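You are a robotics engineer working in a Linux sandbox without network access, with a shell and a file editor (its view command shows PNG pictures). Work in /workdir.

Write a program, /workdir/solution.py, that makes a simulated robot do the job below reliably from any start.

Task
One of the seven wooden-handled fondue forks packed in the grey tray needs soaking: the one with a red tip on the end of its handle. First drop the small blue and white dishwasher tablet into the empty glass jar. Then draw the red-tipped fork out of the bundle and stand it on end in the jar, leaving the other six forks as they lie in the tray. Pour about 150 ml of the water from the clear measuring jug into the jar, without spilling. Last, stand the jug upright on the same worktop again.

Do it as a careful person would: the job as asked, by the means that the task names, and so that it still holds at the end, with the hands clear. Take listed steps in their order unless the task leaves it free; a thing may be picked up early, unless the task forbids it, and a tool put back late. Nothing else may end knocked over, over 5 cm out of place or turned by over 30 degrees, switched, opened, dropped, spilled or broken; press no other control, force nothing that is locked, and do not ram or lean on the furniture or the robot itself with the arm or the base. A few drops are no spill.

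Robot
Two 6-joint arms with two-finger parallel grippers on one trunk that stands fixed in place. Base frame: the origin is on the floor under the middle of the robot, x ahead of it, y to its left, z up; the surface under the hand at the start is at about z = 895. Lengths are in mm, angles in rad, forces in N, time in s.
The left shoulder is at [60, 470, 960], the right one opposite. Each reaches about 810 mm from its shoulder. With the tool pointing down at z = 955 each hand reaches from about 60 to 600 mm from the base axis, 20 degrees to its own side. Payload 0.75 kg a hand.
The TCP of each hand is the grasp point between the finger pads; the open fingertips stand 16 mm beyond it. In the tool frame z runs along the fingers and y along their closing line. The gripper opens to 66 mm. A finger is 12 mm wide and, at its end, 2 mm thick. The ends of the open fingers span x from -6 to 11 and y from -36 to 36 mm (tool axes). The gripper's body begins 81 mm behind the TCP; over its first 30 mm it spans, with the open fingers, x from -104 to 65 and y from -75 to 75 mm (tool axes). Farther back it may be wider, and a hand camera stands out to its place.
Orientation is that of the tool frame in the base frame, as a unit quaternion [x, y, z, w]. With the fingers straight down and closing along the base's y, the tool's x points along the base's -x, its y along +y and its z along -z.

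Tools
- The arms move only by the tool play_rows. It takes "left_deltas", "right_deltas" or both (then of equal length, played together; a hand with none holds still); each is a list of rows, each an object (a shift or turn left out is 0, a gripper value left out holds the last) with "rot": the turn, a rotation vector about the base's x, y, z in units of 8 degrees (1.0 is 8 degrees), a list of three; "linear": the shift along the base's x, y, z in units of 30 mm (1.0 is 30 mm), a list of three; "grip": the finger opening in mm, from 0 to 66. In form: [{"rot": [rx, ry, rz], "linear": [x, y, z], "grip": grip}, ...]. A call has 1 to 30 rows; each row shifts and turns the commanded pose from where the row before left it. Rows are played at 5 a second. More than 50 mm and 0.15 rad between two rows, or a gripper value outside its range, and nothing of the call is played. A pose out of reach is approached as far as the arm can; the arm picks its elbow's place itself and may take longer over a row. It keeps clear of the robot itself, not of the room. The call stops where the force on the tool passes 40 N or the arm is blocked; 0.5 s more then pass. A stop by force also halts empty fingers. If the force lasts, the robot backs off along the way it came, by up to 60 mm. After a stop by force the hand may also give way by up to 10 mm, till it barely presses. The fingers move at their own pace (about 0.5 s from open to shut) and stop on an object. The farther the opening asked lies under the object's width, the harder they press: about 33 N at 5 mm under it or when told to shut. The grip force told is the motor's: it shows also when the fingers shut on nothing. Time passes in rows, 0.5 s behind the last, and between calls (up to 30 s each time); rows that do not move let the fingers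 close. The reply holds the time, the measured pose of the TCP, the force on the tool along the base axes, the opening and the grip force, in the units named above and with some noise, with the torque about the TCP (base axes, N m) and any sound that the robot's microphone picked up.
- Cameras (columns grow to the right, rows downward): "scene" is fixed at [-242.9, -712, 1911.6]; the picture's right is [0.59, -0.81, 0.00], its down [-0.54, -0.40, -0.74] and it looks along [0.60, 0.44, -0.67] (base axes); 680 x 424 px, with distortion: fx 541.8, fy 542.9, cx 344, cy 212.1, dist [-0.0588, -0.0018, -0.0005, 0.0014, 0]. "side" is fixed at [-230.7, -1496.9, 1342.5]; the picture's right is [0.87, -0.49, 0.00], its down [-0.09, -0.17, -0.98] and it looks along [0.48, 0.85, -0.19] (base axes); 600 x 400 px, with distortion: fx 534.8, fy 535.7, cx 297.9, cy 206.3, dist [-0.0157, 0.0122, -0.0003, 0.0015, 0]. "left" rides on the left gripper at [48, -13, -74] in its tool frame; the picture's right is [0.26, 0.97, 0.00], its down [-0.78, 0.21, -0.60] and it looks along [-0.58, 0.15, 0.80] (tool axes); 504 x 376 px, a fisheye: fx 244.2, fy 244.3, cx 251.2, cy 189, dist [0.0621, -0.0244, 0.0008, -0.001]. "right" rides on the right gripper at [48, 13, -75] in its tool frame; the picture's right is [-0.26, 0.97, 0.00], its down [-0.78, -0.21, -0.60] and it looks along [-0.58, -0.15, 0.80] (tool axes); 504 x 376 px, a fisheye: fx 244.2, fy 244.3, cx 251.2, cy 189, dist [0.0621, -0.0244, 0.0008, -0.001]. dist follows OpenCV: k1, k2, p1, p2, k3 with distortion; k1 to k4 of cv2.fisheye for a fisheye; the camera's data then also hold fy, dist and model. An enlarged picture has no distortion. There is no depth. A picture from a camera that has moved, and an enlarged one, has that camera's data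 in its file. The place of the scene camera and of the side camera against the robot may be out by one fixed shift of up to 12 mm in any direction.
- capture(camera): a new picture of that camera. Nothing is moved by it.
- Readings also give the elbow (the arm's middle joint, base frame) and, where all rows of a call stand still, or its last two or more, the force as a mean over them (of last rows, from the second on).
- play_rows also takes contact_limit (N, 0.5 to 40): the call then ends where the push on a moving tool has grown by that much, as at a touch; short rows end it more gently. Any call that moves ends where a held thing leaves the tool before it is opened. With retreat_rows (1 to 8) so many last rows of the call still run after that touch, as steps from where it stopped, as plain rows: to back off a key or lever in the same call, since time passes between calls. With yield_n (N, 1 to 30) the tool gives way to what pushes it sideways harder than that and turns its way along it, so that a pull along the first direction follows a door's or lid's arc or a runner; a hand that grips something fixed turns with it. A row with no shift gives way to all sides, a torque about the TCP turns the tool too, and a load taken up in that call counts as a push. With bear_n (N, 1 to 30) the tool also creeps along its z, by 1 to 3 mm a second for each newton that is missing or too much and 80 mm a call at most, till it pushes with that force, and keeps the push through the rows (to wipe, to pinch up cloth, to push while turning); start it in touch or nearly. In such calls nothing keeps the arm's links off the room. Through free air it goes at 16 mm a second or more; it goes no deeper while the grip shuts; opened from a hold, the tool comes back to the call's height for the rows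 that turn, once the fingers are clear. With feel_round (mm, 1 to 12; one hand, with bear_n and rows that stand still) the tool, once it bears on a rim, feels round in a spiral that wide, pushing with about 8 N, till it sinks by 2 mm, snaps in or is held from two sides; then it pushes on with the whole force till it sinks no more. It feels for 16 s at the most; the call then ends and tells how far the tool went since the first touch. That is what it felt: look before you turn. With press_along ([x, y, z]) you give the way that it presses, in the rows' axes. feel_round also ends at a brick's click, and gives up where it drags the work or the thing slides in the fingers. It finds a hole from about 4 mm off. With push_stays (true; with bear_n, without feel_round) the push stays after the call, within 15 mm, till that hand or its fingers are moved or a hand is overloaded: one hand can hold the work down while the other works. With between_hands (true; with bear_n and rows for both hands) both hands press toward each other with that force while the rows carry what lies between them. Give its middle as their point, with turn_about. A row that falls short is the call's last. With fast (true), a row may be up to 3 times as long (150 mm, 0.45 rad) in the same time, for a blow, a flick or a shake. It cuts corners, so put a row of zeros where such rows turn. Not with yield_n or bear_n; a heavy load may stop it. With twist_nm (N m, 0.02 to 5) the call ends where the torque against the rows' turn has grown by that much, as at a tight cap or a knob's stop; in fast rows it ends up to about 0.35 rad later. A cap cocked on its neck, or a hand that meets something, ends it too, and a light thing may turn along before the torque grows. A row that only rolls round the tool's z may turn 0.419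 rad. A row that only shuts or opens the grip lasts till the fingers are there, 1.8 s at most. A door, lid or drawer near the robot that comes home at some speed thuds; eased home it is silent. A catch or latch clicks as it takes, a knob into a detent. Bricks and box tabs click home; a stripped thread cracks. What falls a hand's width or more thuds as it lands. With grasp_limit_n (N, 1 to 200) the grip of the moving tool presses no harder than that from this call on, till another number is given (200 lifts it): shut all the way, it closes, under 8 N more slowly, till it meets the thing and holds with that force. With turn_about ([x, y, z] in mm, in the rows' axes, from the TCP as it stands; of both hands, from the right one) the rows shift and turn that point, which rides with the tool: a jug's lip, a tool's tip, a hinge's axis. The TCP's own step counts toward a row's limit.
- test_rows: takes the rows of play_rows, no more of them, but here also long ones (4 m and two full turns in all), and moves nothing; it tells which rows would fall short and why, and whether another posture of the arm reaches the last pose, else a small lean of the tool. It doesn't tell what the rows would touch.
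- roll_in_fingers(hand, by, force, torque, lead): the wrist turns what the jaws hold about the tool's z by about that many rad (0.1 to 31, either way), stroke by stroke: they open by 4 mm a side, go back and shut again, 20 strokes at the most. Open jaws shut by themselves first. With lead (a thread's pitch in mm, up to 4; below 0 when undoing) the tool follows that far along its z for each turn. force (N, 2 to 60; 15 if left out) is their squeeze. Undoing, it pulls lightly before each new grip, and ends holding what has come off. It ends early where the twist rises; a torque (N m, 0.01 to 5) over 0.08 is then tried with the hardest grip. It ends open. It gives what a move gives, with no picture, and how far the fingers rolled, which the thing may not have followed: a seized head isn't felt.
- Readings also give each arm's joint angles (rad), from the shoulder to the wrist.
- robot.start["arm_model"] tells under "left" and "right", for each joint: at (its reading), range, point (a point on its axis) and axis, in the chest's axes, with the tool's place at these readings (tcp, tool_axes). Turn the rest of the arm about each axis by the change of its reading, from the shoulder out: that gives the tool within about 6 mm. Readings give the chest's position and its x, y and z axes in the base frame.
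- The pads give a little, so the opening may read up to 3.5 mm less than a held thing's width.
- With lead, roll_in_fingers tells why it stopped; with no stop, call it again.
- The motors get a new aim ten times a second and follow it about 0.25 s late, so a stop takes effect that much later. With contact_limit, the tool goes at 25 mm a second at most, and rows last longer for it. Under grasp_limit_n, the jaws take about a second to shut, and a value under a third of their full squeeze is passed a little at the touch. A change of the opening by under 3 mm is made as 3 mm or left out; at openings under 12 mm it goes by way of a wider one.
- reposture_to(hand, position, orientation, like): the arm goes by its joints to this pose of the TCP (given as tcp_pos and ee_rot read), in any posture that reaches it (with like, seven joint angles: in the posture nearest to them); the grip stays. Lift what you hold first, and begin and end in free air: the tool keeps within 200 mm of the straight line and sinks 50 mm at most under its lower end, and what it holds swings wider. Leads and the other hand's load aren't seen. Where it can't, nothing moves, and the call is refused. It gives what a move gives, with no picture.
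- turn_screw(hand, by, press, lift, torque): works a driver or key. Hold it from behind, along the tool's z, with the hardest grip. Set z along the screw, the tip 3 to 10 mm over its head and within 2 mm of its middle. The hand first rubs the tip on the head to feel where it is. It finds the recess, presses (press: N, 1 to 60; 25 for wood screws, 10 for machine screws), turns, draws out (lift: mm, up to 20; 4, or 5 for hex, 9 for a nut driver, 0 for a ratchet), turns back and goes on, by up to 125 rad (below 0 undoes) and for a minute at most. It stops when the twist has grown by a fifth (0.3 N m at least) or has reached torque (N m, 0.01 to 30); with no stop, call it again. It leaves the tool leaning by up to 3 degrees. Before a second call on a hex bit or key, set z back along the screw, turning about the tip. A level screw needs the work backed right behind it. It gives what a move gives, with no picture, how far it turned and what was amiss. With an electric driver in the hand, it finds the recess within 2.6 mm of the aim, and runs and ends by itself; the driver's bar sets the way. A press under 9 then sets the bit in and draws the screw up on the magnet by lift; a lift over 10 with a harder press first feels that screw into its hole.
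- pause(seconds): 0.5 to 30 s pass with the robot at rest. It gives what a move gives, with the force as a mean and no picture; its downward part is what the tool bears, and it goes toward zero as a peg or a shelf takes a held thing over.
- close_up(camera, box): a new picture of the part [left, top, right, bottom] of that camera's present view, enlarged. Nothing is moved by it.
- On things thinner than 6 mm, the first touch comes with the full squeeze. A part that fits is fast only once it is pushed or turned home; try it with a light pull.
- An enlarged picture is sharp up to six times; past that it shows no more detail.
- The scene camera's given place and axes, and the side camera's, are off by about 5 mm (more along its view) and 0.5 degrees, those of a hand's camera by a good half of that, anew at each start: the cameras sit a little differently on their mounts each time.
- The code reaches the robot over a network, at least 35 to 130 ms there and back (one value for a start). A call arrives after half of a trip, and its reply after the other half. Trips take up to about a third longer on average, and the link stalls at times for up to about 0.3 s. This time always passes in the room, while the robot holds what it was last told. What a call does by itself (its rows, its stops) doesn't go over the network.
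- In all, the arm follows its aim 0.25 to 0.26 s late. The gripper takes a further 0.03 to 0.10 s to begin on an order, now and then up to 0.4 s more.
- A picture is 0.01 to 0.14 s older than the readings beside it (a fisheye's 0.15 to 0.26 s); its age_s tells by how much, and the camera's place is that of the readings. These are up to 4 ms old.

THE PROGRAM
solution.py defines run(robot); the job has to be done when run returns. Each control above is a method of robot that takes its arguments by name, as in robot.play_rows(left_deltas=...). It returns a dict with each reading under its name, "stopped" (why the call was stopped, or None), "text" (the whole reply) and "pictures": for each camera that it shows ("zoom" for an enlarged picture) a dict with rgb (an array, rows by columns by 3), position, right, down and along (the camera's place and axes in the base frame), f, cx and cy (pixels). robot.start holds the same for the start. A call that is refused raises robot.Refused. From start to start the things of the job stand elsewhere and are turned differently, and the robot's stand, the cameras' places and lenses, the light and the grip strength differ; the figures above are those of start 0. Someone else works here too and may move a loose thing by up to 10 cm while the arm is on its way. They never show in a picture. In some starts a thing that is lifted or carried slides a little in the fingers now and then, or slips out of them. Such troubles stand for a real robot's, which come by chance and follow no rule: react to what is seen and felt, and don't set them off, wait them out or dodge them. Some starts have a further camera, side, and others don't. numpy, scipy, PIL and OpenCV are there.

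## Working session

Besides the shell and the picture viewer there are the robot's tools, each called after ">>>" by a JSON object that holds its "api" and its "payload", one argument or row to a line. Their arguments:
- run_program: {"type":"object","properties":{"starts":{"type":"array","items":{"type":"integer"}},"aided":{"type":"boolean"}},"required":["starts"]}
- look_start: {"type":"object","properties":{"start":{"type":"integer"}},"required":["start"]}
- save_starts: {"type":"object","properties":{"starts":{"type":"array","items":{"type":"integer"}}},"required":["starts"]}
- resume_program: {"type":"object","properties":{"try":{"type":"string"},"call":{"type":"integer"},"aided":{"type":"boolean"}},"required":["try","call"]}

Start 0 reads:
time: 0.0
left_tcp_pos: [300.6, 470.0, 1157.6]
left_ee_rot: [-0.001, 1.0, 0.001, -0.004]
left_force: [0.5, -0.1, -0.9]
left_moment: [0.0, 0.02, -0.01]
left_grip_width: 66.0
left_grip_force: 0.1
left_joint angles: [0.002, -0.335, 0.0, 1.587, -0.002, 1.901, 0.002]
left_elbow: [17.1, 470.0, 1263.0]
right_tcp_pos: [300.6, -470.5, 1158.3]
right_ee_rot: [-0.002, 1.0, -0.001, -0.003]
right_force: [-0.1, 0.3, 0.6]
right_moment: [-0.02, 0.02, 0.0]
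right_grip_width: 66.0
right_grip_force: 0.0
right_joint angles: [0.0, -0.337, 0.0, 1.583, -0.002, 1.901, -0.005]
right_elbow: [17.1, -470.1, 1263.0]
chest position: [-0.2, -0.1, 959.9]
chest axes: [[1.0, 0.0, 0.0], [0.0, 1.0, 0.0], [0.0, 0.0, 1.0]]
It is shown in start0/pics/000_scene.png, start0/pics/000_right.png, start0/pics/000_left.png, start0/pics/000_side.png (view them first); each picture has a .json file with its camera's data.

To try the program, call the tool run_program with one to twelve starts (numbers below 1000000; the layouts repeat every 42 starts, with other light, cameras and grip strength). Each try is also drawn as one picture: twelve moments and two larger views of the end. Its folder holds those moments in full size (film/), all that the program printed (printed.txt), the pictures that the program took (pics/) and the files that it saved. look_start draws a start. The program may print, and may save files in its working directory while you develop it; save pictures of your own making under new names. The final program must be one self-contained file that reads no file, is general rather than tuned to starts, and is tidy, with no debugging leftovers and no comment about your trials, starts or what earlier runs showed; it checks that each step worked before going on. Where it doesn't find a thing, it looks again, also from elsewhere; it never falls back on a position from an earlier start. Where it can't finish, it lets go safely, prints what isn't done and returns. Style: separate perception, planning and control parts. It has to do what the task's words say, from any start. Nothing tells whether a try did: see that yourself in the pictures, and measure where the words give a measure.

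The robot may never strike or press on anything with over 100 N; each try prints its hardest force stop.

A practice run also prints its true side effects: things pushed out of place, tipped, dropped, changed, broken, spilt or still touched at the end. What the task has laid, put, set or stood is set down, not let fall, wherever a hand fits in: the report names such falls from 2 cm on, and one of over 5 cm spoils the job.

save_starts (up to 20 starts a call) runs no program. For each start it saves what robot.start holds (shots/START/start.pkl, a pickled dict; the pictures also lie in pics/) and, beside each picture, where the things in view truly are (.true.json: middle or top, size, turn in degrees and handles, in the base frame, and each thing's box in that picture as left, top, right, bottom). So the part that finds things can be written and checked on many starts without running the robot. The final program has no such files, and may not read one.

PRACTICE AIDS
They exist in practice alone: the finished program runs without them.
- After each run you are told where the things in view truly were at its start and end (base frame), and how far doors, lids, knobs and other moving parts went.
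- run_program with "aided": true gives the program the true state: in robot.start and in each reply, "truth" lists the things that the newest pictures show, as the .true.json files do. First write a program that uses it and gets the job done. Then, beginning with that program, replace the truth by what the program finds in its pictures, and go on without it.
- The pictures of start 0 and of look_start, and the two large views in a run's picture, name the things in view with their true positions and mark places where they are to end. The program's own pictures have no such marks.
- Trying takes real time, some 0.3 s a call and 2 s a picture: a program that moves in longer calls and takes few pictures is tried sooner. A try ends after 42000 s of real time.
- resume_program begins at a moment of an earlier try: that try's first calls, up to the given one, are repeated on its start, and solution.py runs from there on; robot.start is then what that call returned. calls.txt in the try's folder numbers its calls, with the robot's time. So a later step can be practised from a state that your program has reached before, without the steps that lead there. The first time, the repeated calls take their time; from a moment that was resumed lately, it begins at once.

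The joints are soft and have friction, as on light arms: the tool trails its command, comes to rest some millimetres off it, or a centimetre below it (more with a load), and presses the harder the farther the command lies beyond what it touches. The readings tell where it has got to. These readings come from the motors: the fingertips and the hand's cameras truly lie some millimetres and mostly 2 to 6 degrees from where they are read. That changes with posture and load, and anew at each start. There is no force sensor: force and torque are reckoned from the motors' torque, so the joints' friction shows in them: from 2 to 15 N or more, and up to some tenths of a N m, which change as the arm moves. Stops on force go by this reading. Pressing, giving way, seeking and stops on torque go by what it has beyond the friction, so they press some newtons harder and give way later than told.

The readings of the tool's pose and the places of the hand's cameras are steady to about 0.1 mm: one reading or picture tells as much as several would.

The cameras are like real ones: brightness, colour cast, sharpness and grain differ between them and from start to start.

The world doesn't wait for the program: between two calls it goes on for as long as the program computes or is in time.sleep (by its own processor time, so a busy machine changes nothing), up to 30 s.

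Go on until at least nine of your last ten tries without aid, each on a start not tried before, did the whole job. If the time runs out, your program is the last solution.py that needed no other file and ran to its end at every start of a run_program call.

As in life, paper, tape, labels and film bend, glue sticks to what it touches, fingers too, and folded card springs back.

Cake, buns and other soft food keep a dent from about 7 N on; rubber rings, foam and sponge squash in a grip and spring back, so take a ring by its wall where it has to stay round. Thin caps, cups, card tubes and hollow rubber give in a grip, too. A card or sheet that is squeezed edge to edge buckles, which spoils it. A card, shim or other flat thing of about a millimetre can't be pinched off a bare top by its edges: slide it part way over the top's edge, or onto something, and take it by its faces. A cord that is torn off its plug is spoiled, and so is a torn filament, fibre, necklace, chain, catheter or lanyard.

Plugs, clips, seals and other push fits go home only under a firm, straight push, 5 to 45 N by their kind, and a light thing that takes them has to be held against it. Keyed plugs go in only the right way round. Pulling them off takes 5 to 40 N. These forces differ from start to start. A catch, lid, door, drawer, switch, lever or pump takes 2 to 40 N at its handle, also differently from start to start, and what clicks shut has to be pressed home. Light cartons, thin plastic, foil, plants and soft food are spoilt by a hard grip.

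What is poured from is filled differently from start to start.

```bash
cd /workdir; ls -laR . | head -50; cat start0/pics/*.json | head -200; nproc; free -g; python3 -V
```

```text
.:
total 16
drwxr-xr-x  4 agent agent 4096 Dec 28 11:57 .
drwxr-xr-x 22 root  root  4096 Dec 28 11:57 ..
drwxr-xr-x  2 agent agent 4096 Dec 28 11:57 pics
drwxr-xr-x  3 agent agent 4096 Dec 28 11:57 start0

./pics:
total 8
drwxr-xr-x 2 agent agent 4096 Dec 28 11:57 .
drwxr-xr-x 4 agent agent 4096 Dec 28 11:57 ..

./start0:
total 12
drwxr-xr-x 3 agent agent 4096 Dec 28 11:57 .
drwxr-xr-x 4 agent agent 4096 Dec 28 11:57 ..
drwxr-xr-x 2 agent agent 4096 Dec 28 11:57 pics

./start0/pics:
total 1472
drwxr-xr-x 2 agent agent   4096 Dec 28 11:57 .
drwxr-xr-x 3 agent agent   4096 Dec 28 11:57 ..
-rw-r--r-- 1 agent agent    271 Jan  1  1970 000_left.json
-rw-r--r-- 1 agent agent 317786 Jan  1  1970 000_left.png
-rw-r--r-- 1 agent agent    271 Jan  1  1970 000_right.json
-rw-r--r-- 1 agent agent 328412 Jan  1  1970 000_right.png
-rw-r--r-- 1 agent agent    276 Jan  1  1970 000_scene.json
-rw-r--r-- 1 agent agent 487259 Jan  1  1970 000_scene.png
-rw-r--r-- 1 agent agent    278 Jan  1  1970 000_side.json
-rw-r--r-- 1 agent agent 343975 Jan  1  1970 000_side.png
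{"position": [253.0, 456.5, 1232.5], "right": [-0.2568, 0.9664, 0.0051], "down": [0.781, 0.2044, 0.5902], "along": [0.5693, 0.1555, -0.8073], "f": 244.2, "cx": 251.2, "cy": 189.0, "fy": 244.3, "dist": [0.0621, -0.0244, 0.0008, -0.001], "model": "fisheye", "age_s": 0.208}{"position": [252.4, -457.2, 1233.1], "right": [0.2535, 0.9674, -0.0031], "down": [0.78, -0.2025, 0.592], "along": [0.5721, -0.1525, -0.8059], "f": 244.2, "cx": 251.2, "cy": 189.0, "fy": 244.3, "dist": [0.0621, -0.0244, 0.0008, -0.001], "model": "fisheye", "age_s": 0.19}{"position": [-242.9, -712.0, 1911.6], "right": [0.5929, -0.8053, 0.0], "down": [-0.5417, -0.3988, -0.74], "along": [0.5959, 0.4387, -0.6726], "f": 541.8, "cx": 344.0, "cy": 212.1, "fy": 542.9, "dist": [-0.0588, -0.0018, -0.0005, 0.0014, 0], "model": "radial", "age_s": 0.109}{"position": [-230.7, -1496.9, 1342.5], "right": [0.8702, -0.4927, 0.0], "down": [-0.0942, -0.1663, -0.9816], "along": [0.4836, 0.8542, -0.1911], "f": 534.8, "cx": 297.9, "cy": 206.3, "fy": 535.7, "dist": [-0.0157, 0.0122, -0.0003, 0.0015, 0], "model": "radial", "age_s": 0.053}2
               total        used        free      shared  buff/cache   available
Mem:               3           0           3           0           0           3
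Swap:              0           0           0
Python 3.13.15
```

View /workdir/start0/pics/000_scene.png

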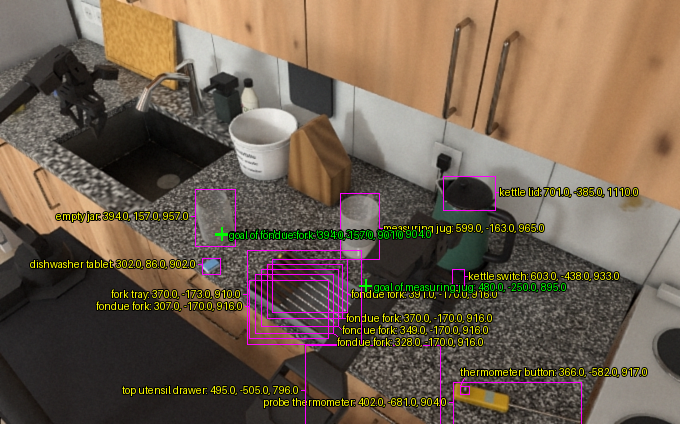

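View /workdir/start0/pics/000_right.png

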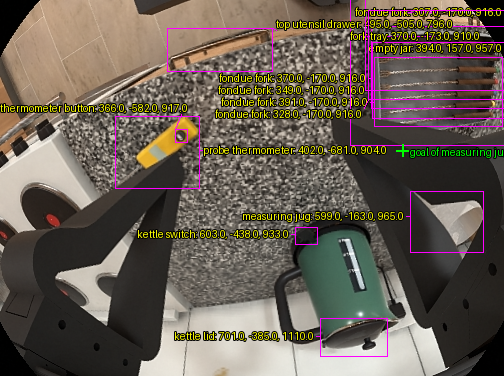

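View /workdir/start0/pics/000_left.png

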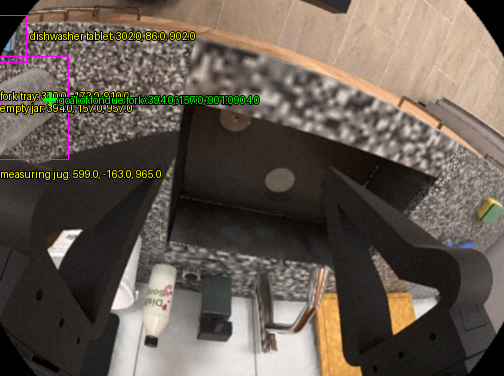

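View /workdir/start0/pics/000_side.png

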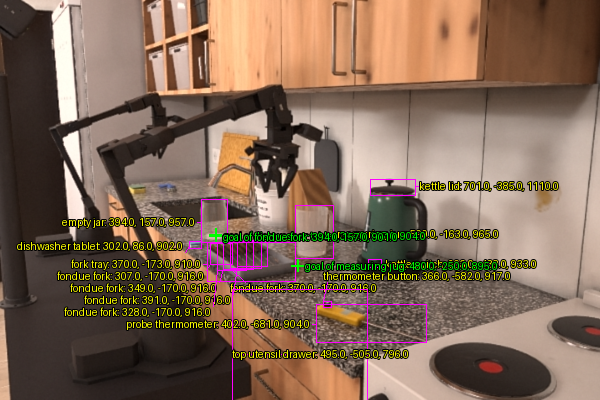

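>>> {"api": "save_starts", "payload": {
  "starts": [0,1,2,3,4,5,6,7,8,9,10,11,12,13,14,15,16,17,18,19]
}}

```text
shots/0: start.pkl, pics/000_scene.true.json, pics/000_right.true.json, pics/000_left.true.json, pics/000_side.true.json
shots/1: start.pkl, pics/000_scene.true.json, pics/000_right.true.json, pics/000_left.true.json, pics/000_side.true.json
shots/2: start.pkl, pics/000_scene.true.json, pics/000_right.true.json, pics/000_left.true.json, pics/000_side.true.json
shots/3: start.pkl, pics/000_scene.true.json, pics/000_right.true.json, pics/000_left.true.json, pics/000_side.true.json
shots/4: start.pkl, pics/000_scene.true.json, pics/000_right.true.json, pics/000_left.true.json, pics/000_side.true.json
shots/5: start.pkl, pics/000_scene.true.json, pics/000_right.true.json, pics/000_left.true.json, pics/000_side.true.json
shots/6: start.pkl, pics/000_scene.true.json, pics/000_right.true.json, pics/000_left.true.json, pics/000_side.true.json
shots/7: start.pkl, pics/000_scene.true.json, pics/000_right.true.json, pics/000_left.true.json, pics/000_side.true.json
shots/8: start.pkl, pics/000_scene.true.json, pics/000_right.true.json, pics/000_left.true.json, pics/000_side.true.json
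shots/9: start.pkl, pics/000_scene.true.json, pics/000_right.true.json, pics/000_left.true.json, pics/000_side.true.json
shots/10: start.pkl, pics/000_scene.true.json, pics/000_right.true.json, pics/000_left.true.json, pics/000_side.true.json
shots/11: start.pkl, pics/000_scene.true.json, pics/000_right.true.json, pics/000_left.true.json, pics/000_side.true.json
shots/12: start.pkl, pics/000_scene.true.json, pics/000_right.true.json, pics/000_left.true.json, pics/000_side.true.json
shots/13: start.pkl, pics/000_scene.true.json, pics/000_right.true.json, pics/000_left.true.json, pics/000_side.true.json
shots/14: start.pkl, pics/000_scene.true.json, pics/000_right.true.json, pics/000_left.true.json, pics/000_side.true.json
shots/15: start.pkl, pics/000_scene.true.json, pics/000_right.true.json, pics/000_left.true.json, pics/000_side.true.json
shots/16: start.pkl, pics/000_scene.true.json, pics/000_right.true.json, pics/000_left.true.json, pics/000_side.true.json
shots/17: start.pkl, pics/000_scene.true.json, pics/000_right.true.json, pics/000_left.true.json, pics/000_side.true.json
shots/18: start.pkl, pics/000_scene.true.json, pics/000_right.true.json, pics/000_left.true.json, pics/000_side.true.json
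shots/19: start.pkl, pics/000_scene.true.json, pics/000_right.true.json, pics/000_left.true.json, pics/000_side.true.json
```

>>> {"api": "save_starts", "payload": {
  "starts": [20,21,22,23,24,25,26,27,28,29,30,31,32,33,34,35,36,37,38,39]
}}

```text
shots/20: start.pkl, pics/000_scene.true.json, pics/000_right.true.json, pics/000_left.true.json, pics/000_side.true.json
shots/21: start.pkl, pics/000_scene.true.json, pics/000_right.true.json, pics/000_left.true.json, pics/000_side.true.json
shots/22: start.pkl, pics/000_scene.true.json, pics/000_right.true.json, pics/000_left.true.json, pics/000_side.true.json
shots/23: start.pkl, pics/000_scene.true.json, pics/000_right.true.json, pics/000_left.true.json, pics/000_side.true.json
shots/24: start.pkl, pics/000_scene.true.json, pics/000_right.true.json, pics/000_left.true.json, pics/000_side.true.json
shots/25: start.pkl, pics/000_scene.true.json, pics/000_right.true.json, pics/000_left.true.json, pics/000_side.true.json
shots/26: start.pkl, pics/000_scene.true.json, pics/000_right.true.json, pics/000_left.true.json, pics/000_side.true.json
shots/27: start.pkl, pics/000_scene.true.json, pics/000_right.true.json, pics/000_left.true.json, pics/000_side.true.json
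shots/28: start.pkl, pics/000_scene.true.json, pics/000_right.true.json, pics/000_left.true.json, pics/000_side.true.json
shots/29: start.pkl, pics/000_scene.true.json, pics/000_right.true.json, pics/000_left.true.json, pics/000_side.true.json
shots/30: start.pkl, pics/000_scene.true.json, pics/000_right.true.json, pics/000_left.true.json, pics/000_side.true.json
shots/31: start.pkl, pics/000_scene.true.json, pics/000_right.true.json, pics/000_left.true.json, pics/000_side.true.json
shots/32: start.pkl, pics/000_scene.true.json, pics/000_right.true.json, pics/000_left.true.json, pics/000_side.true.json
shots/33: start.pkl, pics/000_scene.true.json, pics/000_right.true.json, pics/000_left.true.json, pics/000_side.true.json
shots/34: start.pkl, pics/000_scene.true.json, pics/000_right.true.json, pics/000_left.true.json, pics/000_side.true.json
shots/35: start.pkl, pics/000_scene.true.json, pics/000_right.true.json, pics/000_left.true.json, pics/000_side.true.json
shots/36: start.pkl, pics/000_scene.true.json, pics/000_right.true.json, pics/000_left.true.json, pics/000_side.true.json
shots/37: start.pkl, pics/000_scene.true.json, pics/000_right.true.json, pics/000_left.true.json, pics/000_side.true.json
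shots/38: start.pkl, pics/000_scene.true.json, pics/000_right.true.json, pics/000_left.true.json, pics/000_side.true.json
shots/39: start.pkl, pics/000_scene.true.json, pics/000_right.true.json, pics/000_left.true.json, pics/000_side.true.json
```

```bash
cd /workdir; ls shots/0 shots/0/pics; cat shots/0/pics/000_scene.true.json; python3 -c "
import pickle
s=pickle.load(open('shots/0/start.pkl','rb'))
for k,v in s.items():
    if k=='pictures':
        for c,p in v.items(): print(c,{a:(b if a!='rgb' else b.shape) for a,b in p.items()})
    else: print(k,':',v)
"; pip list 2>/dev/null
```

```text
shots/0:
pics
start.pkl

shots/0/pics:
000_left.json
000_left.png
000_left.true.json
000_right.json
000_right.png
000_right.true.json
000_scene.json
000_scene.png
000_scene.true.json
000_side.json
000_side.png
000_side.true.json
{"time_s": 0.0, "things": [{"name": "dishwasher tablet", "centre": [302.0, 86.0, 902.0], "size": [26.0, 36.0, 14.0], "yaw": 83.0, "tilt": 0, "foot_top_z": [895.0, 909.0], "box": [202, 258, 220, 274]}, {"name": "empty jar", "centre": [394.0, 157.0, 957.0], "size": [88.0, 88.0, 125.0], "yaw": -179.0, "tilt": 0, "foot_top_z": [895.0, 1020.0], "box": [195, 189, 235, 246]}, {"name": "fondue fork", "centre": [370.0, -170.0, 916.0], "size": [246.0, 10.0, 10.0], "yaw": -90.0, "tilt": 7, "foot_top_z": [896.0, 935.0], "box": [267, 264, 342, 318]}, {"name": "empty jar", "top": [394.0, 157.0, 901.0], "size": [61.0, 61.0], "yaw": -179.0}, {"name": "measuring jug", "centre": [599.0, -163.0, 965.0], "size": [143.0, 96.0, 140.0], "yaw": -165.0, "tilt": 0, "foot_top_z": [895.0, 1035.0], "handles": [[659.0, -147.0, 973.0]], "box": [340, 193, 379, 259]}, {"name": "right worktop", "top": [480.0, -250.0, 895.0], "size": [1000.0, 360.0], "yaw": -90.0}, {"name": "fondue fork",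 "centre": [349.0, -170.0, 916.0], "size": [246.0, 10.0, 10.0], "yaw": -90.0, "tilt": 7, "foot_top_z": [896.0, 935.0], "box": [261, 269, 338, 326]}, {"name": "fondue fork", "centre": [391.0, -170.0, 916.0], "size": [246.0, 10.0, 10.0], "yaw": -90.0, "tilt": 7, "foot_top_z": [896.0, 935.0], "box": [272, 259, 347, 312]}, {"name": "thermometer button", "centre": [366.0, -582.0, 917.0], "handles": [[366.0, -582.0, 921.0]], "moves": "slides", "axis": [0.0, 0.0, -1.0], "now": -0.0, "shut_open": [0.0, 5.0], "box": [460, 386, 469, 394]}, {"name": "probe thermometer", "centre": [402.0, -681.0, 904.0], "size": [34.0, 250.0, 18.0], "yaw": -160.0, "tilt": 0, "foot_top_z": [895.0, 913.0], "box": [453, 382, 581, 425]}, {"name": "kettle switch", "centre": [603.0, -438.0, 933.0], "handles": [[599.0, -440.0, 937.0]], "moves": "turns", "axis": [0.5, -0.87, 0.0], "pivot": [637.0, -418.0, 933.0], "now": 0.0, "shut_open": [0.0, 14.0], "box": [452, 269, 464, 285]}, {"name": "fork tray", "centre": [370.0, -173.0, 910.0], "size": [160.0, 250.0, 30.0], "yaw": 0.0, "tilt": 0, "foot_top_z": [895.0, 925.0], "box": [247, 250, 361, 344]}, {"name": "kettle lid", "centre": [701.0, -385.0, 1110.0], "handles": [[700.0, -369.0, 1133.0]], "moves": "turns", "axis": [1.0, 0.0, 0.0], "pivot": [700.0, -444.0, 1110.0], "now": -0.0, "shut_open": [0.0, 82.0], "box": [443, 176, 495, 210]}, {"name": "top utensil drawer", "centre": [495.0, -505.0, 796.0], "handles": [[266.0, -505.0, 823.0]], "moves": "slides", "axis": [-1.0, 0.0, 0.0], "now": 0.0, "shut_open": [0.0, 410.0], "box": [305, 345, 440, 433]}, {"name": "fondue fork", "centre": [307.0, -170.0, 916.0], "size": [246.0, 10.0, 10.0], "yaw": -90.0, "tilt": 7, "foot_top_z": [896.0, 935.0], "box": [249, 280, 328, 338]}, {"name": "fondue fork", "centre": [328.0, -170.0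, 916.0], "size": [246.0, 10.0, 10.0], "yaw": -90.0, "tilt": 7, "foot_top_z": [896.0, 935.0], "box": [255, 274, 333, 333]}]}stopped : None
text : time: 0.0
left_tcp_pos: [300.6, 470.0, 1157.6]
left_ee_rot: [-0.001, 1.0, 0.001, -0.004]
left_force: [0.5, -0.1, -0.9]
left_moment: [0.0, 0.02, -0.01]
left_grip_width: 66.0
left_grip_force: 0.1
left_joint angles: [0.002, -0.335, 0.0, 1.587, -0.002, 1.901, 0.002]
left_elbow: [17.1, 470.0, 1263.0]
right_tcp_pos: [300.6, -470.5, 1158.3]
right_ee_rot: [-0.002, 1.0, -0.001, -0.003]
right_force: [-0.1, 0.3, 0.6]
right_moment: [-0.02, 0.02, 0.0]
right_grip_width: 66.0
right_grip_force: 0.0
right_joint angles: [0.0, -0.337, 0.0, 1.583, -0.002, 1.901, -0.005]
right_elbow: [17.1, -470.1, 1263.0]
chest position: [-0.2, -0.1, 959.9]
chest axes: [[1.0, 0.0, 0.0], [0.0, 1.0, 0.0], [0.0, 0.0, 1.0]]
time : 0.0
left_tcp_pos : [300.6, 470.0, 1157.6]
left_ee_rot : [-0.001, 1.0, 0.001, -0.004]
left_force : [0.5, -0.1, -0.9]
left_moment : [0.0, 0.02, -0.01]
left_grip_width : 66.0
left_grip_force : 0.1
left_joint angles : [0.002, -0.335, 0.0, 1.587, -0.002, 1.901, 0.002]
left_elbow : [17.1, 470.0, 1263.0]
right_tcp_pos : [300.6, -470.5, 1158.3]
right_ee_rot : [-0.002, 1.0, -0.001, -0.003]
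right_force : [-0.1, 0.3, 0.6]
right_moment : [-0.02, 0.02, 0.0]
right_grip_width : 66.0
right_grip_force : 0.0
right_joint angles : [0.0, -0.337, 0.0, 1.583, -0.002, 1.901, -0.005]
right_elbow : [17.1, -470.1, 1263.0]
chest position : [-0.2, -0.1, 959.9]
chest axes : [[1.0, 0.0, 0.0], [0.0, 1.0, 0.0], [0.0, 0.0, 1.0]]
scene {'position': array([-242.9, -712. , 1911.6]), 'right': array([ 0.5929, -0.8053,  0.    ]), 'down': array([-0.5417, -0.3988, -0.74  ]), 'along': array([ 0.5959,  0.4387, -0.6726]), 'f': 541.8, 'cx': 344.0, 'cy': 212.1, 'fy': 542.9, 'dist': array([-0.0588, -0.0018, -0.0005,  0.0014,  0.    ]), 'model': 'radial', 'age_s': 0.109, 'rgb': (424, 680, 3)}
right {'position': array([ 252.4, -457.2, 1233.1]), 'right': array([ 0.2535,  0.9674, -0.0031]), 'down': array([ 0.78  , -0.2025,  0.592 ]), 'along': array([ 0.5721, -0.1525, -0.8059]), 'f': 244.2, 'cx': 251.2, 'cy': 189.0, 'fy': 244.3, 'dist': array([ 0.0621, -0.0244,  0.0008, -0.001 ]), 'model': 'fisheye', 'age_s': 0.19, 'rgb': (376, 504, 3)}
left {'position': array([ 253. ,  456.5, 1232.5]), 'right': array([-0.2568,  0.9664,  0.0051]), 'down': array([0.781 , 0.2044, 0.5902]), 'along': array([ 0.5693,  0.1555, -0.8073]), 'f': 244.2, 'cx': 251.2, 'cy': 189.0, 'fy': 244.3, 'dist': array([ 0.0621, -0.0244,  0.0008, -0.001 ]), 'model': 'fisheye', 'age_s': 0.208, 'rgb': (376, 504, 3)}
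side {'position': array([ -230.7, -1496.9,  1342.5]), 'right': array([ 0.8702, -0.4927,  0.    ]), 'down': array([-0.0942, -0.1663, -0.9816]), 'along': array([ 0.4836,  0.8542, -0.1911]), 'f': 534.8, 'cx': 297.9, 'cy': 206.3, 'fy': 535.7, 'dist': array([-0.0157,  0.0122, -0.0003,  0.0015,  0.    ]), 'model': 'radial', 'age_s': 0.053, 'rgb': (400, 600, 3)}
arm_model : {'left': {'at': [0.00209, -0.33563, 0.0, 1.58598, -0.00192, 1.89997, 0.00209], 'range': [[-3.05433, 3.05433], [-1.81514, 1.22173], [0.0, 0.0], [0.03491, 3.10669], [-3.05433, 3.05433], [-1.8326, 2.19911], [-3.05433, 3.05433]], 'point': [[60.0, 470.0, -48.1], [60.0, 470.0, 0.0], [60.0, 470.0, 0.0], [17.4, 470.1, 302.9], [207.2, 469.7, 365.9], [302.1, 469.5, 397.4], [301.2, 469.7, 292.7]], 'axis': [[0.0, 0.0, -1.0], [0.0021, 1.0, 0.0], [0.0, 0.0, 0.0], [0.0021, 1.0, 0.0], [-0.9491, 0.002, -0.3151], [0.0015, 1.0, 0.0018], [0.0087, -0.0018, 1.0]], 'slides': [False, False, False, False, False, False, False], 'tcp': [300.5, 469.9, 197.7], 'tool_axes': [[-1.0, -0.0014, 0.0079], [-0.0014, 1.0, 0.0019], [-0.0079, 0.0018, -1.0]]}, 'right': {'at': [0.00017, -0.33632, 0.0, 1.58354, -0.00244, 1.90031, -0.00454], 'range': [[-3.05433, 3.05433], [-1.81514, 1.22173], [0.0, 0.0], [0.03491, 3.10669], [-3.05433, 3.05433], [-1.8326, 2.19911], [-3.05433, 3.05433]], 'point': [[60.0, -470.0, -48.0], [60.0, -470.0, 0.0], [60.0, -470.0, 0.0], [17.2, -470.0, 302.8], [206.8, -470.0, 366.4], [301.6, -470.0, 398.2], [301.0, -470.2, 293.5]], 'axis': [[0.0, 0.0, 1.0], [-0.0002, 1.0, 0.0], [0.0, 0.0, 0.0], [-0.0002, 1.0, 0.0], [0.9481, 0.0002, 0.318], [0.0006, 1.0, -0.0023], [-0.006, -0.0023, -1.0]], 'slides': [False, False, False, False, False, False, False], 'tcp': [300.5, -470.4, 198.5], 'tool_axes': [[-1.0, -0.0031, 0.0052], [-0.0031, 1.0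, -0.0022], [-0.0052, -0.0023, -1.0]]}}
```

>>> {"api": "save_starts", "payload": {
  "starts": [40,41,42,43,44,45,84,85]
}}

```text
shots/40: start.pkl, pics/000_scene.true.json, pics/000_right.true.json, pics/000_left.true.json, pics/000_side.true.json
shots/41: start.pkl, pics/000_scene.true.json, pics/000_right.true.json, pics/000_left.true.json, pics/000_side.true.json
shots/42: start.pkl, pics/000_scene.true.json, pics/000_right.true.json, pics/000_left.true.json, pics/000_side.true.json
shots/43: start.pkl, pics/000_scene.true.json, pics/000_right.true.json, pics/000_left.true.json, pics/000_side.true.json
shots/44: start.pkl, pics/000_scene.true.json, pics/000_right.true.json, pics/000_left.true.json, pics/000_side.true.json
shots/45: start.pkl, pics/000_scene.true.json, pics/000_right.true.json, pics/000_left.true.json, pics/000_side.true.json
shots/84: start.pkl, pics/000_scene.true.json, pics/000_right.true.json, pics/000_left.true.json, pics/000_side.true.json
shots/85: start.pkl, pics/000_scene.true.json, pics/000_right.true.json, pics/000_left.true.json, pics/000_side.true.json
```

```bash
cd /workdir; mkdir -p dev out; cat > dev/summ.py <<'E'
import pickle,json,glob,os,numpy as np
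for s in sorted(int(x) for x in os.listdir('shots')):
    st=pickle.load(open(f'shots/{s}/start.pkl','rb'))
    th={}
    for f in glob.glob(f'shots/{s}/pics/*.true.json'):
        for t in json.load(open(f))['things']:
            if 'centre' in t: th.setdefault(t['name'],{})[tuple(t['centre'])]=t
    def g(n):
        if n not in th: return None
        t=list(th[n].values())[0]
        return (t['centre'],t.get('size'),t.get('yaw'))
    print(s,list(st['pictures']),'cam',st['pictures']['scene']['position'],'chest',st['chest position'],'L',st['left_tcp_pos'],'R',st['right_tcp_pos'])
    for n in ['dishwasher tablet','empty jar','measuring jug','fork tray']:
        print('    ',n,g(n), list(th[n].values())[0].get('handles') if n in th else '')
    print('     forks',[(k,v['yaw'],v['tilt']) for k,v in th.get('fondue fork',{}).items()])
    print('     other',[(n,list(v)[0]) for n,v in th.items() if n not in ['dishwasher tablet','empty jar','measuring jug','fork tray','fondue fork']])
E
python3 dev/summ.py > out/summ.txt; head -84 out/summ.txt
```

```text
0 ['scene', 'right', 'left', 'side'] cam [-242.9 -712.  1911.6] chest [-0.2, -0.1, 959.9] L [300.6, 470.0, 1157.6] R [300.6, -470.5, 1158.3]
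     dishwasher tablet ([302.0, 86.0, 902.0], [26.0, 36.0, 14.0], 83.0) None
     empty jar ([394.0, 157.0, 957.0], [88.0, 88.0, 125.0], -179.0) None
     measuring jug ([599.0, -163.0, 965.0], [143.0, 96.0, 140.0], -165.0) [[659.0, -147.0, 973.0]]
     fork tray ([370.0, -173.0, 910.0], [160.0, 250.0, 30.0], 0.0) None
     forks [((370.0, -170.0, 916.0), -90.0, 7), ((349.0, -170.0, 916.0), -90.0, 7), ((391.0, -170.0, 916.0), -90.0, 7), ((307.0, -170.0, 916.0), -90.0, 7), ((328.0, -170.0, 916.0), -90.0, 7)]
     other [('thermometer button', (366.0, -582.0, 917.0)), ('probe thermometer', (402.0, -681.0, 904.0)), ('kettle switch', (603.0, -438.0, 933.0)), ('kettle lid', (701.0, -385.0, 1110.0)), ('top utensil drawer', (495.0, -505.0, 796.0))]
1 ['scene', 'right', 'left', 'side'] cam [ 165.8 -885.5 2023.4] chest [-0.1, 0.2, 960.0] L [299.9, 470.1, 1158.2] R [272.8, -226.6, 1228.4]
     dishwasher tablet ([395.0, 9.0, 902.0], [26.0, 36.0, 14.0], -46.0) None
     empty jar ([499.0, 21.0, 957.0], [88.0, 88.0, 125.0], 119.0) None
     measuring jug ([636.0, -216.0, 965.0], [143.0, 96.0, 140.0], -118.0) [[665.0, -161.0, 973.0]]
     fork tray ([370.0, -243.0, 910.0], [160.0, 250.0, 30.0], 0.0) None
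     forks [((370.0, -240.0, 916.0), -90.0, 7), ((349.0, -240.0, 916.0), -90.0, 7), ((391.0, -240.0, 916.0), -90.0, 7), ((307.0, -240.0, 916.0), -90.0, 7), ((328.0, -240.0, 916.0), -90.0, 7), ((412.0, -240.0, 916.0), -90.0, 7), ((433.0, -240.0, 916.0), -90.0, 7)]
     other [('tap spout', (655.0, 590.0, 1033.0))]
2 ['scene', 'right', 'left', 'side'] cam [ 325.4  627.2 1972.1] chest [0.0, 0.1, 959.9] L [300.6, 469.7, 1158.0] R [289.8, -302.0, 1228.2]
     dishwasher tablet ([264.0, -87.0, 902.0], [26.0, 36.0, 14.0], 115.0) None
     empty jar ([298.0, 22.0, 957.0], [88.0, 88.0, 125.0], -61.0) None
     measuring jug ([600.0, -226.0, 965.0], [143.0, 96.0, 140.0], -174.0) [[662.0, -219.0, 973.0]]
     fork tray ([320.0, -286.0, 910.0], [160.0, 250.0, 30.0], 0.0) None
     forks [((320.0, -283.0, 916.0), -90.0, 7), ((299.0, -283.0, 916.0), -90.0, 7), ((341.0, -283.0, 916.0), -90.0, 7), ((278.0, -283.0, 916.0), -90.0, 7), ((257.0, -283.0, 916.0), -90.0, 7), ((362.0, -283.0, 916.0), -90.0, 7), ((383.0, -283.0, 916.0), -90.0, 7)]
     other [('tap spout', (605.0, 590.0, 1033.0)), ('kettle lid', (650.0, -486.0, 1110.0)), ('kitchen tap lever', (714.0, 551.0, 1085.0))]
3 ['scene', 'right', 'left', 'side'] cam [-108.5  618.7 1867.4] chest [-0.2, 0.1, 959.9] L [300.2, 470.0, 1157.8] R [300.3, -470.0, 1158.6]
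     dishwasher tablet ([297.0, 117.0, 902.0], [26.0, 36.0, 14.0], -129.0) None
     empty jar ([477.0, 44.0, 957.0], [88.0, 88.0, 125.0], -172.0) None
     measuring jug ([481.0, -117.0, 965.0], [143.0, 96.0, 140.0], -81.0) [[472.0, -55.0, 973.0]]
     fork tray None 
     forks [((320.0, -94.0, 916.0), -90.0, 7), ((299.0, -94.0, 916.0), -90.0, 7), ((341.0, -94.0, 916.0), -90.0, 7)]
     other [('thermometer button', (316.0, -632.0, 917.0)), ('probe thermometer', (352.0, -731.0, 904.0)), ('kettle switch', (553.0, -488.0, 933.0)), ('kettle lid', (651.0, -435.0, 1110.0)), ('tap spout', (605.0, 640.0, 1033.0)), ('kettle', (650.0, -463.0, 1009.0)), ('top utensil drawer', (445.0, -555.0, 796.0)), ('kettle base', (650.0, -432.0, 906.0))]
4 ['scene', 'right', 'left', 'side'] cam [-234.1  550.4 1839.6] chest [0.1, -0.0, 960.0] L [300.5, 469.6, 1158.0] R [300.6, -470.5, 1158.1]
     dishwasher tablet ([314.0, 191.0, 902.0], [26.0, 36.0, 14.0], -151.0) None
     empty jar ([476.0, 150.0, 957.0], [88.0, 88.0, 125.0], -113.0) None
     measuring jug ([501.0, 5.0, 965.0], [143.0, 96.0, 140.0], 160.0) [[560.0, -16.0, 973.0]]
     fork tray None 
     forks [((320.0, 3.0, 916.0), -90.0, 7), ((299.0, 3.0, 916.0), -90.0, 7), ((341.0, 3.0, 916.0), -90.0, 7)]
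     other [('thermometer button', (316.0, -632.0, 917.0)), ('probe thermometer', (352.0, -731.0, 904.0)), ('kettle switch', (553.0, -488.0, 933.0)), ('kettle lid', (651.0, -435.0, 1110.0)), ('tap spout', (605.0, 640.0, 1033.0)), ('kettle', (650.0, -463.0, 1009.0)), ('top utensil drawer', (445.0, -555.0, 796.0)), ('kettle base', (650.0, -432.0, 906.0))]
5 ['scene', 'right', 'left', 'side'] cam [-142.5 -593.  2047.4] chest [-0.1, 0.1, 960.1] L [300.3, 470.4, 1158.1] R [300.6, -470.5, 1158.2]
     dishwasher tablet ([302.0, 8.0, 902.0], [26.0, 36.0, 14.0], -87.0) None
     empty jar ([440.0, -12.0, 957.0], [88.0, 88.0, 125.0], -103.0) None
     measuring jug ([593.0, -184.0, 965.0], [143.0, 96.0, 140.0], -9.0) [[531.0, -174.0, 973.0]]
     fork tray ([370.0, -268.0, 910.0], [160.0, 250.0, 30.0], 0.0) None
     forks [((370.0, -265.0, 916.0), -90.0, 7), ((349.0, -265.0, 916.0), -90.0, 7), ((391.0, -265.0, 916.0), -90.0, 7), ((307.0, -265.0, 916.0), -90.0, 7), ((328.0, -265.0, 916.0), -90.0, 7), ((412.0, -265.0, 916.0), -90.0, 7), ((433.0, -265.0, 916.0), -90.0, 7)]
     other [('thermometer button', (366.0, -582.0, 917.0)), ('probe thermometer', (402.0, -681.0, 904.0)), ('kettle switch', (603.0, -438.0, 933.0))]
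6 ['scene', 'right', 'left', 'side'] cam [-522.1 -830.3 2194.6] chest [0.1, -0.1, 960.0] L [300.2, 469.9, 1157.8] R [300.6, -469.7, 1158.4]
     dishwasher tablet ([346.0, 57.0, 902.0], [26.0, 36.0, 14.0], 30.0) None
     empty jar ([451.0, 23.0, 957.0], [88.0, 88.0, 125.0], -37.0) None
     measuring jug ([527.0, -181.0, 965.0], [143.0, 96.0, 140.0], -88.0) [[524.0, -119.0, 973.0]]
     fork tray ([320.0, -261.0, 910.0], [160.0, 250.0, 30.0], 0.0) None
     forks [((320.0, -258.0, 916.0), -90.0, 7), ((299.0, -258.0, 916.0), -90.0, 7), ((341.0, -258.0, 916.0), -90.0, 7), ((278.0, -258.0, 916.0), -90.0, 7), ((257.0, -258.0, 916.0), -90.0, 7)]
     other [('thermometer button', (316.0, -682.0, 917.0)), ('kettle switch', (553.0, -538.0, 933.0)), ('tap spout', (605.0, 590.0, 1033.0)), ('kettle lid', (651.0, -485.0, 1110.0)), ('probe thermometer', (352.0, -781.0, 904.0))]
7 ['scene', 'right', 'left', 'side'] cam [ 336.   524.7 2053.5] chest [-0.1, -0.1, 960.0] L [300.4, 470.2, 1158.0] R [300.6, -469.9, 1158.6]
     dishwasher tablet ([382.0, 114.0, 902.0], [26.0, 36.0, 14.0], -156.0) None
     empty jar ([477.0, 105.0, 957.0], [88.0, 88.0, 125.0], 13.0) None
     measuring jug ([616.0, -217.0, 965.0], [143.0, 96.0, 140.0], -177.0) [[678.0, -213.0, 973.0]]
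     fork tray ([370.0, -220.0, 910.0], [160.0, 250.0, 30.0], 0.0) None
     forks [((370.0, -217.0, 916.0), -90.0, 7), ((349.0, -217.0, 916.0), -90.0, 7), ((391.0, -217.0, 916.0), -90.0, 7), ((307.0, -217.0, 916.0), -90.0, 7), ((328.0, -217.0, 916.0), -90.0, 7), ((412.0, -217.0, 916.0), -90.0, 7)]
     other [('thermometer button', (366.0, -682.0, 917.0)), ('probe thermometer', (402.0, -781.0, 904.0)), ('kettle switch', (603.0, -538.0, 933.0)), ('tap spout', (655.0, 590.0, 1033.0))]
8 ['scene', 'right', 'left', 'side'] cam [ 285.6  767.4 2103.8] chest [0.1, -0.0, 960.0] L [264.6, 236.2, 1227.9] R [300.6, -469.9, 1157.9]
     dishwasher tablet ([363.0, 249.0, 902.0], [26.0, 36.0, 14.0], 165.0) None
     empty jar ([517.0, 230.0, 957.0], [88.0, 88.0, 125.0], 3.0) None
     measuring jug ([532.0, 67.0, 965.0], [143.0, 96.0, 140.0], 79.0) [[520.0, 6.0, 973.0]]
     fork tray ([370.0, 76.0, 910.0], [160.0, 250.0, 30.0], 0.0) None
     forks [((370.0, 79.0, 916.0), -90.0, 7), ((349.0, 79.0, 916.0), -90.0, 7), ((391.0, 79.0, 916.0), -90.0, 7), ((307.0, 79.0, 916.0), -90.0, 7), ((328.0, 79.0, 916.0), -90.0, 7), ((412.0, 79.0, 916.0), -90.0, 7), ((433.0, 79.0, 916.0), -90.0, 7)]
     other [('thermometer button', (366.0, -582.0, 917.0)), ('probe thermometer', (402.0, -681.0, 904.0)), ('kettle switch', (603.0, -438.0, 933.0))]
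9 ['scene', 'right', 'left', 'side'] cam [  64.1  594.5 1970.1] chest [0.1, 0.0, 960.1] L [300.5, 470.2, 1158.0] R [300.5, -470.2, 1158.3]
     dishwasher tablet ([282.0, 208.0, 902.0], [26.0, 36.0, 14.0], -57.0) None
     empty jar ([390.0, 238.0, 957.0], [88.0, 88.0, 125.0], -90.0) None
     measuring jug ([510.0, -36.0, 965.0], [143.0, 96.0, 140.0], -22.0) [[452.0, -12.0, 973.0]]
     fork tray None 
     forks [((320.0, 31.0, 916.0), -90.0, 7), ((299.0, 31.0, 916.0), -90.0, 7), ((341.0, 31.0, 916.0), -90.0, 7)]
     other [('thermometer button', (316.0, -632.0, 917.0)), ('probe thermometer', (352.0, -731.0, 904.0)), ('kettle switch', (553.0, -488.0, 933.0)), ('kettle lid', (651.0, -435.0, 1110.0)), ('tap spout', (605.0, 640.0, 1033.0)), ('kettle', (650.0, -463.0, 1009.0)), ('top utensil drawer', (445.0, -555.0, 796.0)), ('kettle base', (650.0, -432.0, 906.0))]
10 ['scene', 'right', 'left', 'side'] cam [ 221.3  530.1 2066.3] chest [0.0, 0.0, 960.1] L [300.2, 469.7, 1158.1] R [300.5, -469.6, 1157.6]
     dishwasher tablet ([364.0, 56.0, 902.0], [26.0, 36.0, 14.0], 22.0) None
     empty jar ([455.0, 58.0, 957.0], [88.0, 88.0, 125.0], -162.0) None
     measuring jug ([541.0, -224.0, 965.0], [143.0, 96.0, 140.0], 175.0) [[603.0, -229.0, 973.0]]
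     fork tray ([370.0, -149.0, 910.0], [160.0, 250.0, 30.0], 0.0) None
     forks [((370.0, -146.0, 916.0), -90.0, 7), ((349.0, -146.0, 916.0), -90.0, 7), ((391.0, -146.0, 916.0), -90.0, 7), ((307.0, -146.0, 916.0), -90.0, 7), ((328.0, -146.0, 916.0), -90.0, 7)]
     other [('tap spout', (655.0, 490.0, 1033.0)), ('thermometer button', (366.0, -782.0, 917.0)), ('kettle switch', (603.0, -638.0, 933.0)), ('kettle lid', (701.0, -585.0, 1110.0)), ('probe thermometer', (402.0, -881.0, 904.0))]
11 ['scene', 'right', 'left', 'side'] cam [-298.1  557.4 1743.6] chest [-0.1, -0.0, 959.9] L [300.3, 470.7, 1158.1] R [300.8, -470.5, 1158.2]
     dishwasher tablet ([324.0, 101.0, 902.0], [26.0, 36.0, 14.0], 44.0) None
     empty jar ([470.0, 121.0, 957.0], [88.0, 88.0, 125.0], 159.0) None
     measuring jug ([476.0, -128.0, 965.0], [143.0, 96.0, 140.0], -95.0) [[481.0, -66.0, 973.0]]
     fork tray ([320.0, -126.0, 910.0], [160.0, 250.0, 30.0], 0.0) None
     forks [((320.0, -123.0, 916.0), -90.0, 7), ((299.0, -123.0, 916.0), -90.0, 7), ((341.0, -123.0, 916.0), -90.0, 7)]
     other [('thermometer button', (316.0, -532.0, 917.0)), ('probe thermometer', (352.0, -631.0, 904.0)), ('kettle switch', (553.0, -388.0, 933.0)), ('kettle lid', (651.0, -335.0, 1110.0)), ('top utensil drawer', (445.0, -455.0, 796.0)), ('kettle', (650.0, -363.0, 1009.0)), ('tap spout', (605.0, 740.0, 1033.0))]
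```

```bash
cd /workdir; cat > dev/summ2.py <<'E'
import pickle,json,glob,os,numpy as np
for s in sorted(int(x) for x in os.listdir('shots')):
    st=pickle.load(open(f'shots/{s}/start.pkl','rb'))
    th={}
    for f in glob.glob(f'shots/{s}/pics/*.true.json'):
        for t in json.load(open(f))['things']:
            if 'centre' in t: th.setdefault(t['name'],{})[tuple(t['centre'])]=t
    def g(n):
        if n not in th: return None
        t=list(th[n].values())[0]
        return '%4d %4d %4d'%(t['centre'][0],t['centre'][1],t.get('yaw'))
    f=list(th.get('fondue fork',{}).values())
    j=list(th['measuring jug'].values())[0] if 'measuring jug' in th else None
    print('%2d'%s,'S' if 'side' in st['pictures'] else '-','cam',st['pictures']['scene']['position'].round().astype(int),'tab',g('dishwasher tablet'),'jar',g('empty jar'),'jug',g('measuring jug'),'tray',g('fork tray'),'fork',(f[0]['centre'][:2],f[0]['yaw']) if f else None, 'L',np.round(st['left_tcp_pos']).astype(int)[1:],'R',np.round(st['right_tcp_pos']).astype(int)[1:], j['size'] if j and j['size']!=[143,96,140] else '')
E
python3 dev/summ2.py
cat > dev/mont.py <<'E'
import sys,numpy as np
from PIL import Image,ImageDraw
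def mont(files,out,cols=3,scale=1.0,labels=None):
    ims=[Image.open(f).convert('RGB') if isinstance(f,str) else Image.fromarray(f) for f in files]
    ims=[i.resize((int(i.width*scale),int(i.height*scale)),Image.LANCZOS) for i in ims]
    w=max(i.width for i in ims);h=max(i.height for i in ims)
    rows=(len(ims)+cols-1)//cols
    M=Image.new('RGB',(w*cols,h*rows))
    for k,i in enumerate(ims):
        d=ImageDraw.Draw(i); 
        l=labels[k] if labels else (files[k][-40:] if isinstance(files[k],str) else str(k))
        d.rectangle([0,0,6*len(l)+4,12],fill=(0,0,0)); d.text((2,0),l,fill=(255,255,0))
        M.paste(i,((k%cols)*w,(k//cols)*h))
    M.save(out)
if __name__=='__main__':
    mont(sys.argv[4:],sys.argv[1],int(sys.argv[2]),float(sys.argv[3]))
E
python3 dev/mont.py out/m.png 3 1 shots/{0,1,2,3,4,5,6,7,8}/pics/000_scene.png
```

```text
 0 S cam [-243 -712 1912] tab  302   86   83 jar  394  157 -179 jug  599 -163 -165 tray  370 -173    0 fork ([370.0, -170.0], -90.0) L [ 470 1158] R [-470 1158] 
 1 S cam [ 166 -886 2023] tab  395    9  -46 jar  499   21  119 jug  636 -216 -118 tray  370 -243    0 fork ([370.0, -240.0], -90.0) L [ 470 1158] R [-227 1228] 
 2 S cam [ 325  627 1972] tab  264  -87  115 jar  298   22  -61 jug  600 -226 -174 tray  320 -286    0 fork ([320.0, -283.0], -90.0) L [ 470 1158] R [-302 1228] 
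 3 S cam [-108  619 1867] tab  297  117 -129 jar  477   44 -172 jug  481 -117  -81 tray None fork ([320.0, -94.0], -90.0) L [ 470 1158] R [-470 1159] 
 4 S cam [-234  550 1840] tab  314  191 -151 jar  476  150 -113 jug  501    5  160 tray None fork ([320.0, 3.0], -90.0) L [ 470 1158] R [-470 1158] 
 5 S cam [-142 -593 2047] tab  302    8  -87 jar  440  -12 -103 jug  593 -184   -9 tray  370 -268    0 fork ([370.0, -265.0], -90.0) L [ 470 1158] R [-470 1158] 
 6 S cam [-522 -830 2195] tab  346   57   30 jar  451   23  -37 jug  527 -181  -88 tray  320 -261    0 fork ([320.0, -258.0], -90.0) L [ 470 1158] R [-470 1158] 
 7 S cam [ 336  525 2054] tab  382  114 -156 jar  477  105   13 jug  616 -217 -177 tray  370 -220    0 fork ([370.0, -217.0], -90.0) L [ 470 1158] R [-470 1159] 
 8 S cam [ 286  767 2104] tab  363  249  165 jar  517  230    3 jug  532   67   79 tray  370   76    0 fork ([370.0, 79.0], -90.0) L [ 236 1228] R [-470 1158] 
 9 S cam [  64  594 1970] tab  282  208  -57 jar  390  238  -90 jug  510  -36  -22 tray None fork ([320.0, 31.0], -90.0) L [ 470 1158] R [-470 1158] 
10 S cam [ 221  530 2066] tab  364   56   22 jar  455   58 -162 jug  541 -224  175 tray  370 -149    0 fork ([370.0, -146.0], -90.0) L [ 470 1158] R [-470 1158] 
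11 S cam [-298  557 1744] tab  324  101   44 jar  470  121  159 jug  476 -128  -95 tray  320 -126    0 fork ([320.0, -123.0], -90.0) L [ 471 1158] R [-470 1158] 
12 S cam [ 106  857 2199] tab  303   20 -140 jar  404  -22  -63 jug  576 -224  -30 tray  320 -311    0 fork ([320.0, -308.0], -90.0) L [ 470 1159] R [-288 1228] 
13 S cam [ 288  619 1977] tab  307   82  -28 jar  486   76  126 jug  543 -155  -20 tray None fork ([320.0, -84.0], -90.0) L [ 470 1158] R [-471 1158] 
14 S cam [ 300  683 1925] tab  297  175  167 jar  485   12  -14 jug  521 -151  -92 tray  320 -159    0 fork ([320.0, -156.0], -90.0) L [ 470 1158] R [-470 1158] 
15 S cam [-421 -811 2168] tab  384  148  -49 jar  534   83  108 jug  557  -87  -86 tray  370 -163    0 fork ([370.0, -160.0], -90.0) L [ 470 1158] R [-470 1158] 
16 S cam [ -17  878 2138] tab  314  -16   97 jar  373  139  -23 jug  584 -212   32 tray  366 -180    0 fork ([366.0, -177.0], -90.0) L [ 470 1158] R [-470 1158] 
17 S cam [ 317  586 2006] tab  274 -147  -82 jar  479  -27  -93 jug  565 -235   63 tray  320 -303    0 fork ([320.0, -300.0], -90.0) L [ 470 1158] R [-286 1228] 
18 S cam [  99  513 2030] tab  294  137  -94 jar  509  155   59 jug  639 -154   -4 tray  406 -130    0 fork ([406.0, -127.0], -90.0) L [ 470 1158] R [-470 1158] 
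19 S cam [-129  585 2184] tab  290  180  158 jar  390  229  -90 jug  510  -17 -162 tray None fork ([320.0, 22.0], -90.0) L [ 223 1227] R [-470 1158] 
20 S cam [ 312  772 1803] tab  305  -38  104 jar  468 -109 -122 jug  542 -280 -166 tray  320 -315    0 fork ([320.0, -312.0], -90.0) L [ 470 1158] R [-315 1228] 
21 S cam [-338 -790 1857] tab  252 -182  -97 jar  340  -58 -134 jug  603 -239  172 tray  320 -364    0 fork ([320.0, -361.0], -90.0) L [ 470 1158] R [-292 1228] 
22 S cam [ 112  696 1863] tab  361   48 -144 jar  464   48 -101 jug  505  -97  -21 tray  320 -144    0 fork ([320.0, -141.0], -90.0) L [ 470 1157] R [-470 1158] 
23 S cam [ -15  602 1913] tab  244  -69 -170 jar  293   44  137 jug  602 -261  -13 tray  320 -241    0 fork ([320.0, -238.0], -90.0) L [ 470 1158] R [-470 1158] 
24 S cam [ 498  544 1887] tab  349  249  -55 jar  440  282  -90 jug  529   37  -79 tray  370   72    0 fork ([370.0, 75.0], -90.0) L [ 296 1229] R [-471 1158] 
25 S cam [ 345  800 1768] tab  286 -132  -67 jar  518 -173 -117 jug  468 -376   95 tray  320 -349    0 fork ([320.0, -346.0], -90.0) L [ 470 1158] R [-300 1228] 
26 S cam [ 191  586 1992] tab  342   48  106 jar  437   44 -154 jug  560 -225   13 tray  370 -268    0 fork ([370.0, -265.0], -90.0) L [ 470 1158] R [-470 1159] 
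27 S cam [ 292  546 2020] tab  275   98  -58 jar  486  137   13 jug  588  -69  -14 tray  320 -145    0 fork ([320.0, -142.0], -90.0) L [ 470 1158] R [-470 1158] 
28 S cam [  76  706 1877] tab  250  202 -177 jar  485  155  -97 jug  498  -52 -118 tray None fork ([320.0, -20.0], -90.0) L [ 470 1158] R [-470 1158] 
29 S cam [-161  640 1755] tab  364  193  133 jar  490  223  -90 jug  612   10    6 tray None fork ([420.0, 16.0], -90.0) L [ 470 1158] R [-470 1158] 
30 S cam [ 196  683 1909] tab  307   61 -108 jar  409  122  -32 jug  524 -227    6 tray  320 -131    0 fork ([320.0, -128.0], -90.0) L [ 470 1158] R [-470 1158] 
31 S cam [-233  808 2158] tab  269   94  113 jar  487  182   84 jug  511   30   12 tray None fork ([320.0, -77.0], -90.0) L [ 470 1158] R [-470 1159] 
32 S cam [  94  633 1964] tab  274  105  -25 jar  390  138  -90 jug  487  -44 -100 tray None fork ([320.0, -69.0], -90.0) L [ 470 1159] R [-470 1158] 
33 S cam [ 194  623 1972] tab  313  158   -2 jar  471   88 -177 jug  495  -84  103 tray None fork ([320.0, -22.0], -90.0) L [ 470 1158] R [-470 1158] 
34 S cam [-214 -552 2026] tab  313   -5  115 jar  435   25   -8 jug  543 -122  180 tray  320 -229    0 fork ([320.0, -226.0], -90.0) L [ 470 1158] R [-470 1158] 
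35 S cam [ -26  699 1825] tab  285  207   58 jar  459  134  -91 jug  496  -43   69 tray None fork ([320.0, 27.0], -90.0) L [ 470 1158] R [-471 1158] 
36 S cam [ 285  529 2082] tab  280  151  -90 jar  390  161  -90 jug  528 -180   86 tray None fork ([320.0, -46.0], -90.0) L [ 470 1158] R [-470 1158] 
37 S cam [ 149  473 2072] tab  379  125  -30 jar  527  147 -108 jug  544  -26    7 tray None fork ([370.0, -35.0], -90.0) L [ 469 1158] R [-470 1158] 
38 S cam [ 301  591 2006] tab  322    4  -81 jar  387  147    0 jug  503 -125  152 tray  320 -181    0 fork ([320.0, -178.0], -90.0) L [ 470 1158] R [-470 1159] 
39 S cam [  90  570 1964] tab  455 -117  134 jar  394   13 -127 jug  583 -184   -2 tray  370 -287    0 fork ([370.0, -284.0], -90.0) L [ 470 1158] R [-470 1158] 
40 S cam [  31  904 2154] tab  306  105  146 jar  496   38   96 jug  494 -110  168 tray None fork ([320.0, -78.0], -90.0) L [ 470 1158] R [-470 1158] 
41 S cam [  53 -723 1996] tab  368  141 -159 jar  422  269  -48 jug  485 -202  100 tray None fork ([320.0, -80.0], -90.0) L [ 470 1158] R [-470 1159] 
42 S cam [ 380  648 1961] tab  302   86   83 jar  394  157 -179 jug  599 -163 -165 tray  370 -173    0 fork ([370.0, -170.0], -90.0) L [ 470 1158] R [-470 1158] 
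43 S cam [ 308 -962 1992] tab  395    9  -46 jar  499   21  119 jug  636 -216 -118 tray  370 -243    0 fork ([370.0, -240.0], -90.0) L [ 470 1158] R [-470 1159] 
44 S cam [ 170  597 1980] tab  264  -87  115 jar  298   22  -61 jug  600 -226 -174 tray  320 -286    0 fork ([320.0, -283.0], -90.0) L [ 470 1158] R [-224 1228] 
45 S cam [ 455  538 2044] tab  297  117 -129 jar  477   44 -172 jug  481 -117  -81 tray None fork ([320.0, -94.0], -90.0) L [ 470 1158] R [-470 1159] 
84 S cam [ -63 -646 2061] tab  302   86   83 jar  394  157 -179 jug  599 -163 -165 tray  370 -173    0 fork ([370.0, -170.0], -90.0) L [ 470 1158] R [-470 1158] 
85 S cam [  55  514 1974] tab  395    9  -46 jar  499   21  119 jug  636 -216 -118 tray  370 -243    0 fork ([370.0, -240.0], -90.0) L [ 470 1158] R [-470 1159] 
```

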